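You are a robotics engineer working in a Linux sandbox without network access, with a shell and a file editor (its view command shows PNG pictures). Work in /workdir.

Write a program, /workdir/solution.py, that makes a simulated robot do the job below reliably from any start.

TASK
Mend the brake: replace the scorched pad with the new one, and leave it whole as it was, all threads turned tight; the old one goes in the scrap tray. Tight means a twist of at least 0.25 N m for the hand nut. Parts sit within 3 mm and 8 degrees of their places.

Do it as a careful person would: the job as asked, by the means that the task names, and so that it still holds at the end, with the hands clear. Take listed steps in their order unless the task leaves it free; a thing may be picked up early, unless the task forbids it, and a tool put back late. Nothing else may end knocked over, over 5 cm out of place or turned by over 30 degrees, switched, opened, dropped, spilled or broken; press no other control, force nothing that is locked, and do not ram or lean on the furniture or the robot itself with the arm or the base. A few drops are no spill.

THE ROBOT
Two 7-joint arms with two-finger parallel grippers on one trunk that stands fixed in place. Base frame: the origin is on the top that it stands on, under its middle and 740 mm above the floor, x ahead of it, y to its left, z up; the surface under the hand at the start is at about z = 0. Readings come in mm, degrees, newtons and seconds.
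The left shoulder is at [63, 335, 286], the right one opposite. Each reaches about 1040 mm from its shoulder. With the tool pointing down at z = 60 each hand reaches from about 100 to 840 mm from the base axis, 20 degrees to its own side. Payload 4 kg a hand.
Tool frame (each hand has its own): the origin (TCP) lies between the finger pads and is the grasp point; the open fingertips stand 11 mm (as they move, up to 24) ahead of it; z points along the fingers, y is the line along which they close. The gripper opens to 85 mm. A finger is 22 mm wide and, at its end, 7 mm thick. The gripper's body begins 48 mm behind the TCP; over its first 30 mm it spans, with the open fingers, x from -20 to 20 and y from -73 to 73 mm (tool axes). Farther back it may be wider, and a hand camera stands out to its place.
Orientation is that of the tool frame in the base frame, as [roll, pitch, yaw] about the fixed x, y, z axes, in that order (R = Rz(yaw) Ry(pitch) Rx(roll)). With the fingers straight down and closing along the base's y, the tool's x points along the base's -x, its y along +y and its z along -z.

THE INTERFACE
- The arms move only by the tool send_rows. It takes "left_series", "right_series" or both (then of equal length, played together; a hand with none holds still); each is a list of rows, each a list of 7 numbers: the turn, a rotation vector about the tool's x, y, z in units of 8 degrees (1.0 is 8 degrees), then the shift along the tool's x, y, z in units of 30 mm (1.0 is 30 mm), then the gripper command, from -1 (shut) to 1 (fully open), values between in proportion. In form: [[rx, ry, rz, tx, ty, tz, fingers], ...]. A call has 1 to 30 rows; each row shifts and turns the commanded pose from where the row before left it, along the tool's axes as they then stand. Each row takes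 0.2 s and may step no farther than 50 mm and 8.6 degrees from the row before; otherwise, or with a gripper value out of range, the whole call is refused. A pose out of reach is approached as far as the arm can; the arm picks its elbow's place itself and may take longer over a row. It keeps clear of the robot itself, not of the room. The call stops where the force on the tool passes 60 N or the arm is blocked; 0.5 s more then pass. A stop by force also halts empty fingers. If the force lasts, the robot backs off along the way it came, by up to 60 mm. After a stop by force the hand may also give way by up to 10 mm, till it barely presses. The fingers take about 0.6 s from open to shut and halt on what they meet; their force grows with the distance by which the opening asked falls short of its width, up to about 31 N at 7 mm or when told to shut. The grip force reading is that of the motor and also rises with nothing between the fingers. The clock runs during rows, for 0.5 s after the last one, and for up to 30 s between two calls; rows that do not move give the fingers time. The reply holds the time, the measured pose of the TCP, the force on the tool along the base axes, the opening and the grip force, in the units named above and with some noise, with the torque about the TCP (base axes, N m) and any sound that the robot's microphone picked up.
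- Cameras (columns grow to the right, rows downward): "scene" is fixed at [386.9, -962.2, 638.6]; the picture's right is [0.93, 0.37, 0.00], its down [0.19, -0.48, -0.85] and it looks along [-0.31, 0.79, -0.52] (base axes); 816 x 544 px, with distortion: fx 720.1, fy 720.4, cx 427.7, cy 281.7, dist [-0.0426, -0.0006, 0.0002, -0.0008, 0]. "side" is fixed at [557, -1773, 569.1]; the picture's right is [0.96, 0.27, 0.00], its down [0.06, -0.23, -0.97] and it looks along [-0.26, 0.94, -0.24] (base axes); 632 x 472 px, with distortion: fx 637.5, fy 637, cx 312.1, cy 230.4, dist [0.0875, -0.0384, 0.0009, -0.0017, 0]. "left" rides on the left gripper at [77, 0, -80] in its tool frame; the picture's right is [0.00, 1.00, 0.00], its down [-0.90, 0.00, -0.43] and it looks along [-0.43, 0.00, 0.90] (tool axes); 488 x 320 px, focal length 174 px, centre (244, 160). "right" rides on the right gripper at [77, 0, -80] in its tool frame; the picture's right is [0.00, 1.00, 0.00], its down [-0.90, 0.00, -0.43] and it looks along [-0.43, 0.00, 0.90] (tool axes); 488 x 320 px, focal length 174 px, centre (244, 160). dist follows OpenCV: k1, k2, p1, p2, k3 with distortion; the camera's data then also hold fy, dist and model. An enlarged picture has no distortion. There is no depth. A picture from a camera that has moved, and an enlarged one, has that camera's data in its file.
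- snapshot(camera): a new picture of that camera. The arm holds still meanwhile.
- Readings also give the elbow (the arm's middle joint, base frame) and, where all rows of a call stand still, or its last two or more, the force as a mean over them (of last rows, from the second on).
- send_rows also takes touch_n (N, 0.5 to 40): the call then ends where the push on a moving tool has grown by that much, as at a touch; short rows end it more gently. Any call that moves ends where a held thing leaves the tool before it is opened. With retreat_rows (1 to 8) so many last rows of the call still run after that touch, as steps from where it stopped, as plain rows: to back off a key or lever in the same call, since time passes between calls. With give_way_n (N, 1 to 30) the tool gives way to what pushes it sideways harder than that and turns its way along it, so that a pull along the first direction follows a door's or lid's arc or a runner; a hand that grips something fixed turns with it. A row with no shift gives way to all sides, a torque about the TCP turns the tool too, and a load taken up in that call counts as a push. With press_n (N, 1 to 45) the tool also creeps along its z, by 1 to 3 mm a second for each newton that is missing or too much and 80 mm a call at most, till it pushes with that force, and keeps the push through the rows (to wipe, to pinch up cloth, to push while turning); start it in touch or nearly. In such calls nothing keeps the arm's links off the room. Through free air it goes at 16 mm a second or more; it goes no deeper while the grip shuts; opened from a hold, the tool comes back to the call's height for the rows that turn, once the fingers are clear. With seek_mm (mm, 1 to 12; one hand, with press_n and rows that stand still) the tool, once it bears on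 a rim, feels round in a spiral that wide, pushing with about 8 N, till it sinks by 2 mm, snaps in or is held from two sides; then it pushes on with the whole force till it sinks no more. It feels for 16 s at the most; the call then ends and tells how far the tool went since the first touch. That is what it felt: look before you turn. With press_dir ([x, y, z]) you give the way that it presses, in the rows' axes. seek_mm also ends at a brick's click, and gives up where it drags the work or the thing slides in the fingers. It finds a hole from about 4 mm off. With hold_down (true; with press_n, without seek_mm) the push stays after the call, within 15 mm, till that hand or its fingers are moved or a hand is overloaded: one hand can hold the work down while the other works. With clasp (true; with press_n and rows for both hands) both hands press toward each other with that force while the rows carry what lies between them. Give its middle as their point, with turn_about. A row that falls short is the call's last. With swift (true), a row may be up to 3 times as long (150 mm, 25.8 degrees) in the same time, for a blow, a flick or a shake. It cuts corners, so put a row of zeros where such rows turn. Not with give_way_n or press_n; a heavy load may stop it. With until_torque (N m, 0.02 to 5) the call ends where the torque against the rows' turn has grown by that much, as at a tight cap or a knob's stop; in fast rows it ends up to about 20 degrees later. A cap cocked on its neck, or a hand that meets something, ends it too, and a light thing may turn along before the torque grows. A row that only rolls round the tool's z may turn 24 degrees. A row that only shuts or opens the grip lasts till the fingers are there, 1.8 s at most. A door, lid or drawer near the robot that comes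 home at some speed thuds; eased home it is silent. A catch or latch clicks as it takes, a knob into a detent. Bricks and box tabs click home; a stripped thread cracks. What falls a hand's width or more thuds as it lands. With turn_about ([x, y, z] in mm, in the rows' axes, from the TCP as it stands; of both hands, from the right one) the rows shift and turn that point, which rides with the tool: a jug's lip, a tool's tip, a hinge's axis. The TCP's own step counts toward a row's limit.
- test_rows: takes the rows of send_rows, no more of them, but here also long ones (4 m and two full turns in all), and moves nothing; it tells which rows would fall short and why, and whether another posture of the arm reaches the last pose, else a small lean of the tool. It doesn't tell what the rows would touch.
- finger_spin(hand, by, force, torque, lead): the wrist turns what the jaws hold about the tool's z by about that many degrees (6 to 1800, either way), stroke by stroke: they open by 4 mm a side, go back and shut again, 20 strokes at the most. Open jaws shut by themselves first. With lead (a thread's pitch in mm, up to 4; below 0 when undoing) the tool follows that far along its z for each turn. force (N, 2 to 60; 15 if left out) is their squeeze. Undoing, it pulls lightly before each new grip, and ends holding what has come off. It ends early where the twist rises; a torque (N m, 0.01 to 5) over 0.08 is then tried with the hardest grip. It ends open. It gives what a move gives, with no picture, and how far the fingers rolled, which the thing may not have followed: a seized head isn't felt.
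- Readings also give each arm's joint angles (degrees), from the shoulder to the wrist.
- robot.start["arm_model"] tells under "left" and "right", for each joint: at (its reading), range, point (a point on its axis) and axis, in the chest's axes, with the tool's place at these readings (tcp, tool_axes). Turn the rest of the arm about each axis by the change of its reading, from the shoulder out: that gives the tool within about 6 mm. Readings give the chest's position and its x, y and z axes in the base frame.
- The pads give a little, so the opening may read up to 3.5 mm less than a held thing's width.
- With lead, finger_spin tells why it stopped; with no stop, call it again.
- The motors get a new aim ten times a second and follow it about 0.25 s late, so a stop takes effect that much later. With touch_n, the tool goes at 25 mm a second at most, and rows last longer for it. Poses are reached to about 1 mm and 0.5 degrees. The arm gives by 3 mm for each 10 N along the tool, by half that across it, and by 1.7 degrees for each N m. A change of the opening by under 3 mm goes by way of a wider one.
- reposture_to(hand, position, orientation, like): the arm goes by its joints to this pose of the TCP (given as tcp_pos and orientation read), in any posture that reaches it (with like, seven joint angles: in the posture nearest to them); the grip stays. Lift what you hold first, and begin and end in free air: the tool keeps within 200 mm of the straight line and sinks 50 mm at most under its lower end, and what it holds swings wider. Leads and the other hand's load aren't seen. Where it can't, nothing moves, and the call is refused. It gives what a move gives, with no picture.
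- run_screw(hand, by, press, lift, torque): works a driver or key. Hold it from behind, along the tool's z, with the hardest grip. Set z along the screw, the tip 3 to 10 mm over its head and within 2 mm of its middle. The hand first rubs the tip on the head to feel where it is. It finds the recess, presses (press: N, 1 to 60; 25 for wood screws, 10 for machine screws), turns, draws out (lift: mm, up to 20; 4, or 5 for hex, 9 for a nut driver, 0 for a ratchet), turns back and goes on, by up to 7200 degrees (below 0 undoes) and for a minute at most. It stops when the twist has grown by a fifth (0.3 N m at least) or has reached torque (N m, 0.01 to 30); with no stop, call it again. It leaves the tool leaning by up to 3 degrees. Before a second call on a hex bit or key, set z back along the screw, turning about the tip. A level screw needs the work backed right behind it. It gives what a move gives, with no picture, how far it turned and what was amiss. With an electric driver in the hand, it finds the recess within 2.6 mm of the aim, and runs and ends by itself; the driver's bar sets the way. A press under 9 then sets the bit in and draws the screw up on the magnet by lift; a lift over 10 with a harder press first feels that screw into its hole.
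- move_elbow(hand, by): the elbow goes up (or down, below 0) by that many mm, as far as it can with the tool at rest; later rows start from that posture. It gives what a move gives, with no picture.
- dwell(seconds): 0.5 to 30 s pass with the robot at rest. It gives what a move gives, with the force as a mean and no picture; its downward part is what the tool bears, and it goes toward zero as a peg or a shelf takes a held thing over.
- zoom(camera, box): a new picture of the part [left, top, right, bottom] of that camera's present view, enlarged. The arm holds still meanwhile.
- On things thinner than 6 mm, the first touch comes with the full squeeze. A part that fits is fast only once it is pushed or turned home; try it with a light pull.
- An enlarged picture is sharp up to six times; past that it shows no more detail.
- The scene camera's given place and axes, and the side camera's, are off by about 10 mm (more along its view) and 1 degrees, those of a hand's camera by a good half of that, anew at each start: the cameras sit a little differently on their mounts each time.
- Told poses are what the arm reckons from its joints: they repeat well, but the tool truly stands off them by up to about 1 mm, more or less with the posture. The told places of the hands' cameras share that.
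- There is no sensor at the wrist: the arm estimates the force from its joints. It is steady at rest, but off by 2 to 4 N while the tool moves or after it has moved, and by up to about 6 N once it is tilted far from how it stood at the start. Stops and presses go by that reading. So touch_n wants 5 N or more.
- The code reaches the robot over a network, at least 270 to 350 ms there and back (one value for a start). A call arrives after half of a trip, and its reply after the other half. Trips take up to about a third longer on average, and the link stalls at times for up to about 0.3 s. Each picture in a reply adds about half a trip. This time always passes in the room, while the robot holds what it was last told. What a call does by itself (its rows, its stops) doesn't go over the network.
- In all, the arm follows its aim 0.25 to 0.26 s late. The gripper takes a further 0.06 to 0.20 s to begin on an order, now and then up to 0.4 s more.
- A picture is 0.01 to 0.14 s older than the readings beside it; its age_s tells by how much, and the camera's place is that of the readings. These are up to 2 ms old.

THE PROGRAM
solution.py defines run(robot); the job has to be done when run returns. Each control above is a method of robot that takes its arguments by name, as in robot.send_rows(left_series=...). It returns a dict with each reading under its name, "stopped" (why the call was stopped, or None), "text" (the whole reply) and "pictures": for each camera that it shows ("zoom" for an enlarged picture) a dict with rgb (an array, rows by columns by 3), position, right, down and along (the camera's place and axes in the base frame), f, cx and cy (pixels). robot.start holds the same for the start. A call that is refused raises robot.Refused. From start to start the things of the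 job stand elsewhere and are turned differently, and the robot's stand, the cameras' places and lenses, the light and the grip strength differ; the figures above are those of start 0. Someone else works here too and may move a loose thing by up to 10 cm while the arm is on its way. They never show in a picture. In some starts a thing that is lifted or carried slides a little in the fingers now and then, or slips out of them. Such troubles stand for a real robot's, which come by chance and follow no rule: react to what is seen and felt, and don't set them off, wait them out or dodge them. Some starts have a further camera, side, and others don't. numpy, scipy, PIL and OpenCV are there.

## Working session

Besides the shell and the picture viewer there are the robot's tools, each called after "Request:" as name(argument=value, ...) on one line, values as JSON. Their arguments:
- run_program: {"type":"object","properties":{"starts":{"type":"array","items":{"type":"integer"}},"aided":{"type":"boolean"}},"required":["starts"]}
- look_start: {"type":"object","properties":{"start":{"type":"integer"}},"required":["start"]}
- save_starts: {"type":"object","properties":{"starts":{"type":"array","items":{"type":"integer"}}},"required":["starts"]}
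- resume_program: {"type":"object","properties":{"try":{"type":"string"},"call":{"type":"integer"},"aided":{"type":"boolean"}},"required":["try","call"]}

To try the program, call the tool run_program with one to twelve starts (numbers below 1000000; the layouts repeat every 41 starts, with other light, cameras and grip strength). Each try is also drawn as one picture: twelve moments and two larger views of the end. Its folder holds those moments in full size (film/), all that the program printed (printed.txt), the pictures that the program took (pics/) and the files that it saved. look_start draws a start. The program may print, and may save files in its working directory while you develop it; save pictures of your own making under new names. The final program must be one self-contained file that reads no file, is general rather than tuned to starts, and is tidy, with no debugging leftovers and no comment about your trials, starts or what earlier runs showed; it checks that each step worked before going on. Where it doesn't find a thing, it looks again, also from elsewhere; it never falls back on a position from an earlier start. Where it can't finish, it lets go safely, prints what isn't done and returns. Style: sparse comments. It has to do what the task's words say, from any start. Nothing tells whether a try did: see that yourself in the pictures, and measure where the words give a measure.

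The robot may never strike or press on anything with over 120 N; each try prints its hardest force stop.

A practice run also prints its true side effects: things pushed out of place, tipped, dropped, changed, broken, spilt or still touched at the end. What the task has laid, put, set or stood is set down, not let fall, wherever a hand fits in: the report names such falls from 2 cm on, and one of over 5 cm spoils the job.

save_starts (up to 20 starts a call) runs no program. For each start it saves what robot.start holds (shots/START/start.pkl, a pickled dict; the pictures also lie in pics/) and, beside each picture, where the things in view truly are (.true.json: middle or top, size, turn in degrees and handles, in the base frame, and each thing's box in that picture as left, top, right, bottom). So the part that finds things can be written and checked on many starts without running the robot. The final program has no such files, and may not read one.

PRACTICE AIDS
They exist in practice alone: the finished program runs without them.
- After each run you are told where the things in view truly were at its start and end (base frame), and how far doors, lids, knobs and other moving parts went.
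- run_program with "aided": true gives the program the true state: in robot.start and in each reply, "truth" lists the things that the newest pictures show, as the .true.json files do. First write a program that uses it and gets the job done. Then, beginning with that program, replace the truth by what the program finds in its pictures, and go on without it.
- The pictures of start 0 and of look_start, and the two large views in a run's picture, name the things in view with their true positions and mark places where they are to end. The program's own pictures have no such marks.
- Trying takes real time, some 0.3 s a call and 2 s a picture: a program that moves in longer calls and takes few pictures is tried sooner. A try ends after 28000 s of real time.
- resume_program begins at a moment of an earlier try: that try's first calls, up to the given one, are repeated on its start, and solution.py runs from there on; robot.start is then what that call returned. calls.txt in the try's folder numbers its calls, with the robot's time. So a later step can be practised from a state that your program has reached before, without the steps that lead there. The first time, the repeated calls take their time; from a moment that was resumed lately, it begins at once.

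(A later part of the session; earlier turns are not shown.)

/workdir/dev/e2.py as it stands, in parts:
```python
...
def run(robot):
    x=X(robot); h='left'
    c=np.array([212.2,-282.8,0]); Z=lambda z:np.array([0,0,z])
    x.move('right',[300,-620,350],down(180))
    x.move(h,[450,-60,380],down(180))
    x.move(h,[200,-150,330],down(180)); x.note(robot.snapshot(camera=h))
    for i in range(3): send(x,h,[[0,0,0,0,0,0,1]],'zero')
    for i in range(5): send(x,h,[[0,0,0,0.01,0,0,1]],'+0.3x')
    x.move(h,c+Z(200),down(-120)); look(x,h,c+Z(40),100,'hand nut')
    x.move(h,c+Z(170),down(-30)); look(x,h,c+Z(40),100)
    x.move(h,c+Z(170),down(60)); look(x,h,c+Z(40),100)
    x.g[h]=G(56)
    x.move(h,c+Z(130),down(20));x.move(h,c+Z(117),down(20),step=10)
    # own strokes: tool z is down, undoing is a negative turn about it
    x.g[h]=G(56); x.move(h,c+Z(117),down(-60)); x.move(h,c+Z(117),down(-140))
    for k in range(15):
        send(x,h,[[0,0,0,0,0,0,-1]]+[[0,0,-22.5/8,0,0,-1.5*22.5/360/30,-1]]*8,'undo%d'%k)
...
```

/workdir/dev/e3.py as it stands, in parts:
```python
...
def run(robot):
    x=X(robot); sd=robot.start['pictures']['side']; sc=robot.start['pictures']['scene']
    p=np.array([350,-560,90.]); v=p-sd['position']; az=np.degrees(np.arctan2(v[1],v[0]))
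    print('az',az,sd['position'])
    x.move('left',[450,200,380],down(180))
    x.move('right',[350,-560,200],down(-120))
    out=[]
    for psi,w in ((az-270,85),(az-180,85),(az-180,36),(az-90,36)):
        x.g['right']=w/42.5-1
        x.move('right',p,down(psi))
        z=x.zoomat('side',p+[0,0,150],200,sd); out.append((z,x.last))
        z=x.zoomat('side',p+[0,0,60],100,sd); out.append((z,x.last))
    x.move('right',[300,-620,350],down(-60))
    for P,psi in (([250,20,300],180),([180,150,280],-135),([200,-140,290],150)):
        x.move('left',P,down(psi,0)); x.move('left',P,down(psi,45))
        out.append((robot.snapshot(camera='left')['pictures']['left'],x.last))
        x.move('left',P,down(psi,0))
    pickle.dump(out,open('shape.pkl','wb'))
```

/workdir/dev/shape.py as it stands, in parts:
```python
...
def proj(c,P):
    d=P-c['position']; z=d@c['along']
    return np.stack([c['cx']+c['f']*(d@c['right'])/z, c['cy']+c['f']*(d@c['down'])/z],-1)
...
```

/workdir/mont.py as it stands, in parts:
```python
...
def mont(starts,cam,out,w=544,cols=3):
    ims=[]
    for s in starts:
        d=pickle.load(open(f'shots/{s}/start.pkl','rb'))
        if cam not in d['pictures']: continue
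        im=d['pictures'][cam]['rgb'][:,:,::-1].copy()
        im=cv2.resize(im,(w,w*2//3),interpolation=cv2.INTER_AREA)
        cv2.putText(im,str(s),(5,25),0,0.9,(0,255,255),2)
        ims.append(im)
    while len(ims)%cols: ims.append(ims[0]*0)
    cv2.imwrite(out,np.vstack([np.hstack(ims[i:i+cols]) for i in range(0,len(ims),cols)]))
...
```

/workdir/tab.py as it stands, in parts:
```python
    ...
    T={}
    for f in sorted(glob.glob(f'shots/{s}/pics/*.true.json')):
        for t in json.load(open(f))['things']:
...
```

View /workdir/pics/t.png

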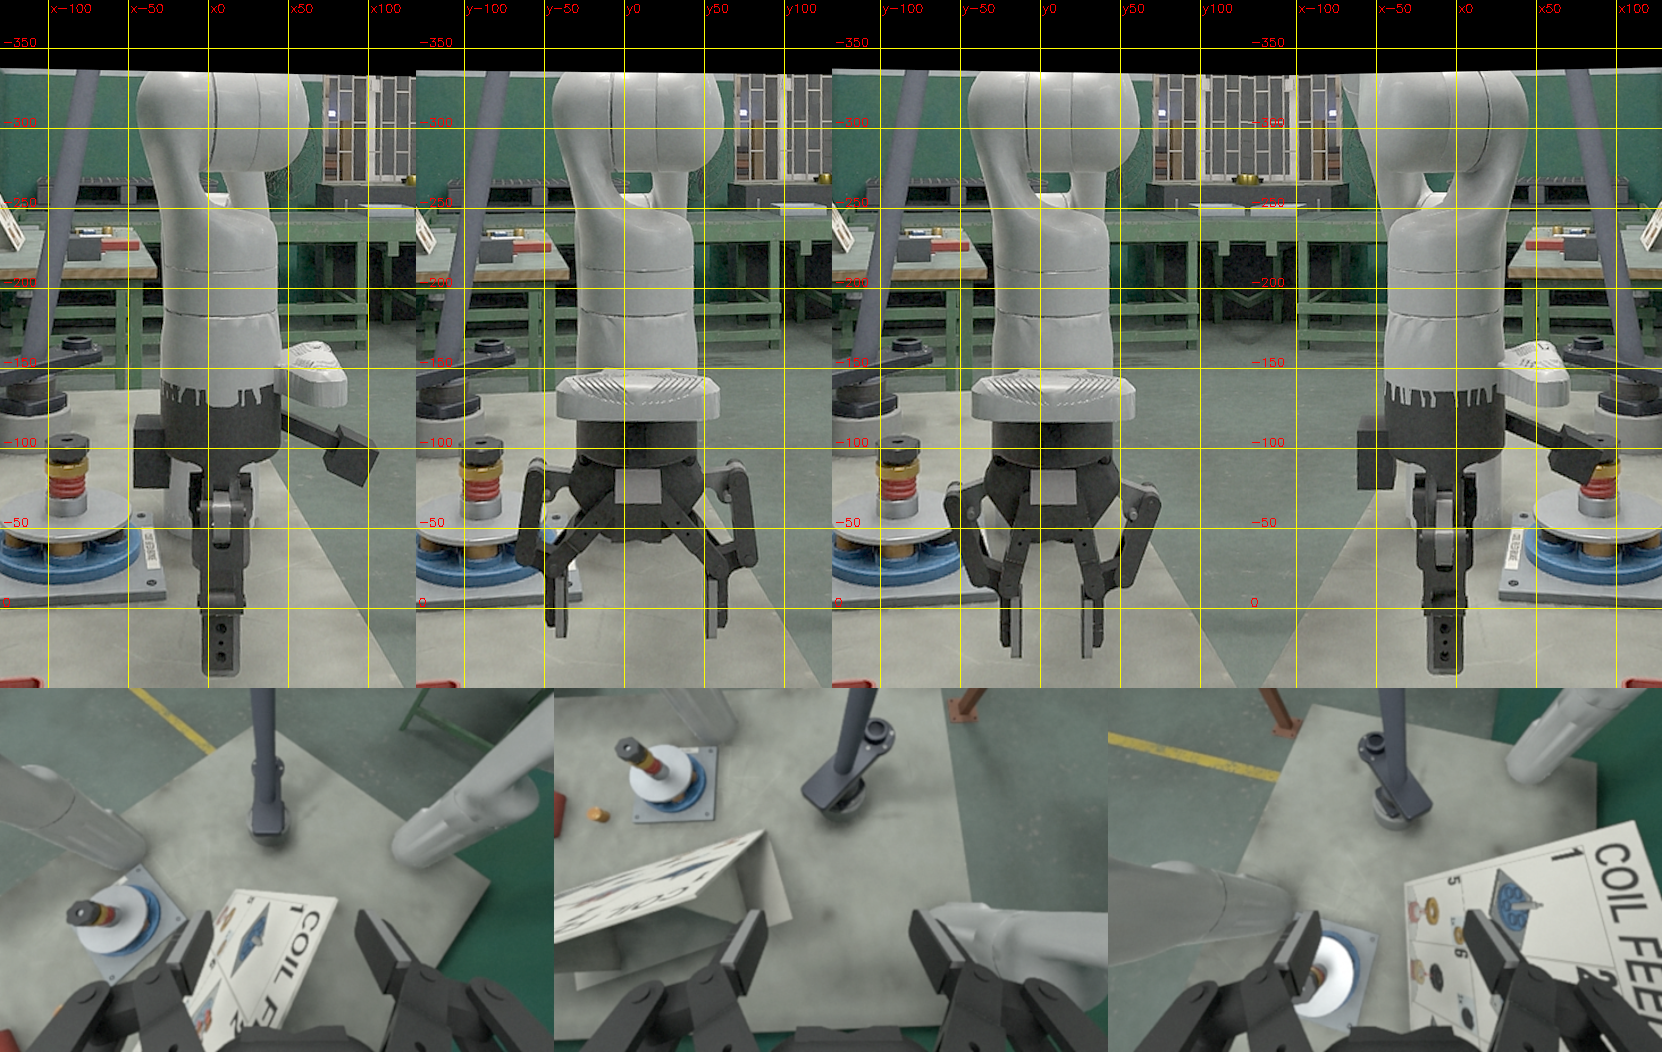

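```bash
cd /workdir; cat > dev/shape2.py <<'E'
import pickle,numpy as np,cv2,json,glob
def proj(c,P):
    d=P-c['position']; z=d@c['along']; x=d@c['right']/z; y=d@c['down']/z
    if 'dist' in c:
        k1,k2,p1,p2,k3=c['dist']; r=np.minimum(x*x+y*y,1); s=1+k1*r+k2*r*r; x,y=x*s,y*s
    return np.stack([c['cx']+c['f']*x, c['cy']+c['f']*y],-1)
def warp(c,P):
    uv=proj(c,P).astype(np.float32); im=cv2.remap(c['rgb'][:,:,::-1],uv[...,0],uv[...,1],cv2.INTER_CUBIC); return (255*(im/255.)**0.7).astype(np.uint8).copy()
L=[]
for s in range(60):
    d=pickle.load(open(f'shots/{s}/start.pkl','rb'))
    for k in ('scene','side'):
        c=d['pictures'][k]; p=c['position']; uv=proj(c,np.array([[0,0,0.],[-100,0,650]]))
        if (uv>0).all() and (uv[:,1]<c['rgb'].shape[0]).all() and abs(p[0]/p[1])<0.7: L.append((abs(p[0]/p[1]),s,k,c))
L.sort(key=lambda t:t[0]); ims=[]
for _,s,k,c in L[:4]:
    a,b=np.meshgrid(np.arange(-300,120,1.),np.arange(900,-20,-1.)); im=warp(c,np.stack([a,a*0,b],-1))
    for x in range(-300,120,100): cv2.line(im,(x+300,0),(x+300,920),(0,255,255)); cv2.putText(im,str(x),(x+302,12),0,.4,(0,0,255))
    for z in range(0,900,100): cv2.line(im,(0,900-z),(420,900-z),(0,255,255)); cv2.putText(im,str(z),(2,898-z),0,.4,(0,0,255))
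    ims.append(im); print(s,k,c['position'])
top=np.hstack(ims); ims=[]
for s,k in ((2,'scene'),(10,'scene'),(3,'scene'),(46,'scene')):
    T={t['name']:t for f in glob.glob(f'shots/{s}/pics/*.true.json') for t in json.load(open(f))['things']}
    n=T['hand nut']; y=np.radians(n['yaw']); c=pickle.load(open(f'shots/{s}/start.pkl','rb'))['pictures'][k]
    a,b=np.meshgrid(np.arange(-840,840,2.),np.arange(600,-300,-2.))
    im=warp(c,np.stack([n['centre'][0]+a*np.cos(y)-b*np.sin(y),n['centre'][1]+a*np.sin(y)+b*np.cos(y),a*0],-1))
    for x in range(-800,801,200): cv2.line(im,(x//2+420,0),(x//2+420,450),(0,255,255)); cv2.putText(im,str(x),(x//2+422,12),0,.4,(0,0,255))
    for z in range(-200,600,200): cv2.line(im,(0,300-z//2),(840,300-z//2),(0,255,255)); cv2.putText(im,str(z),(2,298-z//2),0,.4,(0,0,255))
    ims.append(im)
cv2.imwrite('pics/t.png',np.vstack([top,np.hstack(ims[:2]),np.hstack(ims[2:])])[:, :])
E
python3 dev/shape2.py; python3 -c "
import cv2; im=cv2.imread('/workdir/pics/t.png'); cv2.imwrite('/workdir/pics/t.png',cv2.resize(im,None,fx=.85,fy=.85,interpolation=cv2.INTER_AREA))"
```

```text
37 scene [  151.2 -1524.8   538.2]
38 side [  246.2 -1856.7   673.3]
54 side [  389.9 -1847.6   791.3]
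36 side [  495.  -1881.6   453.1]
```

View /workdir/pics/t.png

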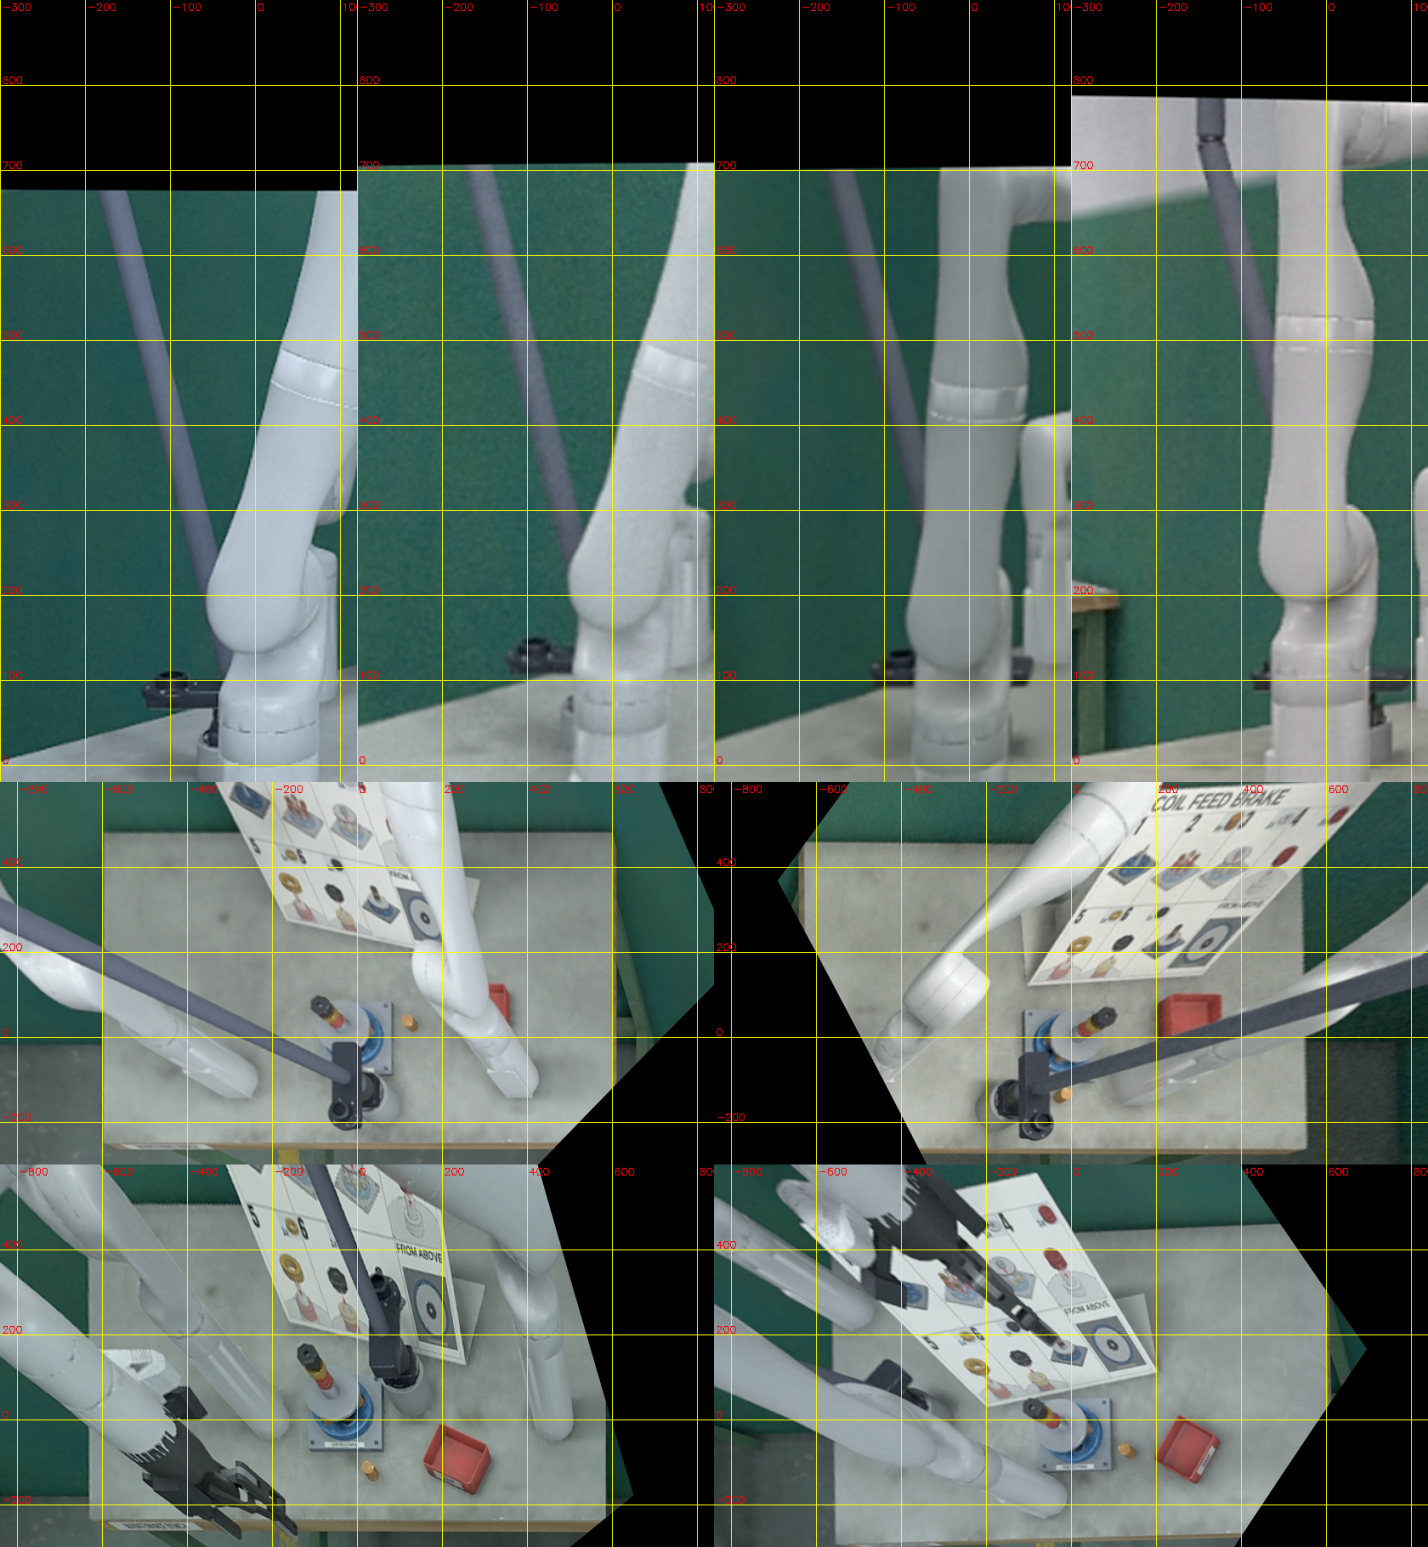

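```bash
cd /workdir; cat > dev/measure.py <<'E'
import json,cv2,numpy as np,sys
from scipy.spatial.transform import Rotation as Rot
from scipy.optimize import least_squares
from scipy.ndimage import map_coordinates,gaussian_filter
np.set_printoptions(precision=2,suppress=True,linewidth=200)
def load(f):
    c=json.load(open(f+'.json')); c['im']=cv2.imread(f+'.png'); c['R']=np.c_[c['right'],c['down'],c['along']]; c['p']=np.array(c['position'])
    c['g']=cv2.GaussianBlur(np.sqrt(c['im'].astype(np.float32)/255),(0,0),0.8); return c
def proj(c,P,m):
    d=((P-c['p'])@c['R']-m[:3])@Rot.from_rotvec(np.radians(m[3:6])).as_matrix()
    return d[:,:2]/d[:,2:]*c['f']+[c['cx']-.5,c['cy']-.5]
def circ(x,y,r,z,a): return np.c_[x+r*np.cos(a),y+r*np.sin(a),z+0*a]
def edge(c,uv,n,k):
    s=np.arange(-k,k+.1,.5); q=uv[:,None]+s[None,:,None]*n[:,None]
    pr=cv2.remap(c['g'],q[...,0].astype(np.float32),q[...,1].astype(np.float32),cv2.INTER_LINEAR,borderMode=cv2.BORDER_REPLICATE)
    g=np.linalg.norm(pr[:,4:]-pr[:,:-4],axis=2); i=g[:,1:-1].argmax(1)+1; j=np.arange(len(i))
    a,b,d=g[j,i-1],g[j,i],g[j,i+1]
    return s[2:-2][i]+np.clip(.25*(a-d)/np.minimum(a-2*b+d,-1e-6),-.5,.5),b
d=sys.argv[1]+'/pics/'
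fs=sorted(__import__('glob').glob(d+'*zoom.png')); V=[load(f[:-4]) for f in fs]
print([f[-12:-9] for f in fs])
A=np.linspace(0,2*np.pi,120,endpoint=False)
def model(v,c,k):
    x,y=v[6:8]; az=np.arctan2(c['p'][1]-y,c['p'][0]-x); out=[]
    out.append(circ(x,y,60,v[8],A))
    out.append(circ(x,y,v[9],v[10],az+np.linspace(-1.1,1.1,50)))
    t=np.linspace(-.85,.85,30)*v[11]
    for q in range(4):
        a=np.radians(v[13]+90*q); u=np.array([np.cos(a),np.sin(a)]); w=np.array([-u[1],u[0]])
        out.append(np.c_[[x,y]+u*v[11]+t[:,None]*w,v[12]+0*t])
    return out
v=np.array([0,0,0,0,0,0,212.2,-282.8,47,70,22,85,10,-45.])
for it,k in enumerate((16,12,8,5,4,3,3)):
    obs=[]
    for c in V[:3]:
        P=model(v,c,0); uv=[proj(c,p,v) for p in P]; n=np.vstack([np.gradient(u,axis=0)@[[0,1],[-1,0]] for u in uv]); uv=np.vstack(uv); n/=np.linalg.norm(n,axis=1)[:,None]
        o,g=edge(c,uv,n,k); ok=(g>.02)&(uv>3).all(1)&(uv<[484,316]).all(1); obs.append((uv+o[:,None]*n,n,ok))
    def res(v):
        r=[((proj(c,np.vstack(model(v,c,0)),v)-t)*n).sum(1)[ok] for c,(t,n,ok) in zip(V,obs)]
        return np.concatenate(r+[(v[8:13]-[47,70,22,85,10])*([3,1,1,1,1] if it>2 else [5,5,5,1,5])*np.array([3,.3,.3,.3,.3])])
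    s=least_squares(res,v,loss='cauchy',f_scale=max(.4,k/8)); v=s.x; print(v,np.median(abs(s.fun)))
np.save('pics/cal.npy',v)
ims=[]
for c in V[:3]:
    im=cv2.resize(c['im'],None,fx=1,fy=1)
    for u in proj(c,np.vstack(model(v,c,0)),v): cv2.circle(im,(int(u[0]+.5),int(u[1]+.5)),0,(0,0,255))
    ims.append(im)
cv2.imwrite('pics/t.png',np.hstack(ims))
E
python3 dev/measure.py runs/008_start4 | tail -3;python3 dev/measure.py runs/008_start45 | tail -3
```

```text
[  -1.95    1.73    9.51   -0.03   -0.96    2.31  212.5  -283.71   47.     59.99   47.3    84.7     8.92  -47.38] 0.2523042642543229
[  -1.82    1.76    9.48   -0.03   -1.      2.38  212.5  -283.71   47.     60.     47.09   84.73    8.87  -47.47] 0.24074611610964453
[  -2.05    1.78    9.49   -0.02   -0.92    2.17  212.5  -283.71   47.     60.     47.15   84.73    8.84  -47.25] 0.23887007928333487
[ -26.73    4.84   -0.04    0.21    7.44  -14.9   211.91 -283.7    47.     68.31   19.97   84.15    9.2   -28.31] 0.21337842687286845
[ -20.01    2.56   -0.98    0.11    5.19  -10.17  211.93 -283.66   47.     68.29   20.07   84.06    9.48  -33.54] 0.21092972101073926
[ -27.12    5.04    0.14    0.22    7.58  -15.2   211.91 -283.71   47.     68.32   19.95   84.13    9.14  -27.98] 0.21256123741765254
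```

View /workdir/pics/t.png

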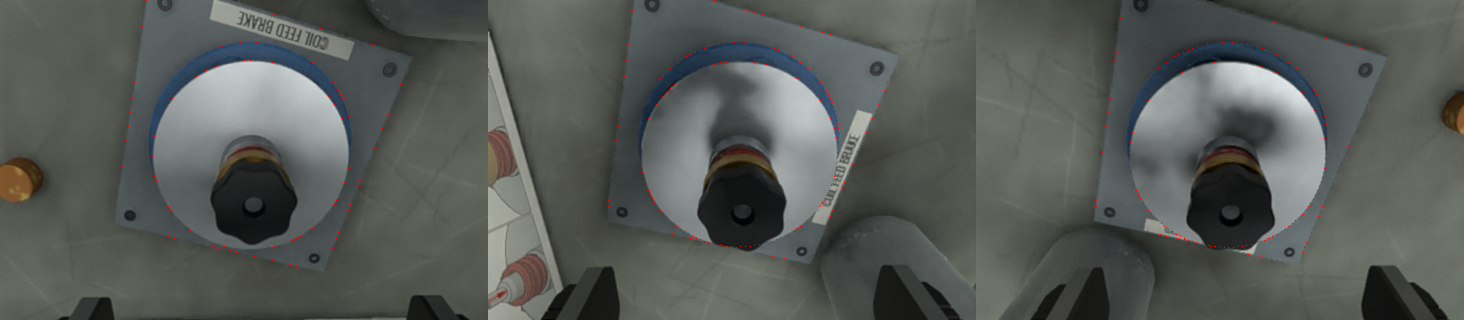

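```bash
cd /workdir; cat > dev/measure2.py <<'E'
import json,cv2,numpy as np
def load(f):
    c=json.load(open(f+'.json')); c['im']=cv2.imread(f+'.png'); c['R']=np.c_[c['right'],c['down'],c['along']]; c['p']=np.array(c['position']); return c
def warp(c,P):
    d=(P-c['p'])@c['R']; uv=(d[...,:2]/d[...,2:]*c['f']+[c['cx']-.5,c['cy']-.5]).astype(np.float32)
    return (255*(cv2.remap(c['im'],uv[...,0],uv[...,1],cv2.INTER_CUBIC)/255.)**.6).astype(np.uint8).copy()
def grid(im,s,x0,y0,step,sg=1):
    for k in range(-200,200,step):
        u=int((k-x0)*s); v=int(sg*(k-y0)*s)
        if 0<=u<im.shape[1]: im[::4,u]=(0,255,255); cv2.putText(im,str(k),(u+2,12),0,.35,(0,0,255))
        if 0<=v<im.shape[0]: im[v,::4]=(0,255,255); cv2.putText(im,str(k),(2,v-2),0,.35,(0,0,255))
    return im
d='runs/008_start45/pics/'
c=load(d+'148_zoom'); C=np.array([212.2,-282.8,0]); r=np.array(c['right'])
a,b=np.meshgrid(np.arange(-90,90,.2),np.arange(125,-15,-.2)); A=grid(warp(c,C+a[...,None]*r+b[...,None]*[0,0,1]),5,-90,125,10,-1)
ims=[]
for n,P in (('084',[346,-245,18]),('101',[401,-275,10]),('118',[110,-60,19]),('121',[212.2,-282.8,63])):
    c=load(d+n+'_zoom'); r=np.array(c['right']); w=np.cross(r,[0,0,1])
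    a,b=np.meshgrid(np.arange(-35,35,.2),np.arange(-35,35,.2)); ims.append(grid(warp(c,np.array(P)+a[...,None]*r+b[...,None]*w),5,-35,-35,10))
cv2.imwrite('pics/t.png',np.hstack([A,np.vstack([np.hstack(ims[:2]),np.hstack(ims[2:])])]))
print(np.degrees(np.arcsin(-load(d+'148_zoom')['along'][2])),load(d+'148_zoom')['p'])
E
python3 dev/measure2.py
```

```text
16.893880556272723 [ 828.1 -924.7  383.9]
```

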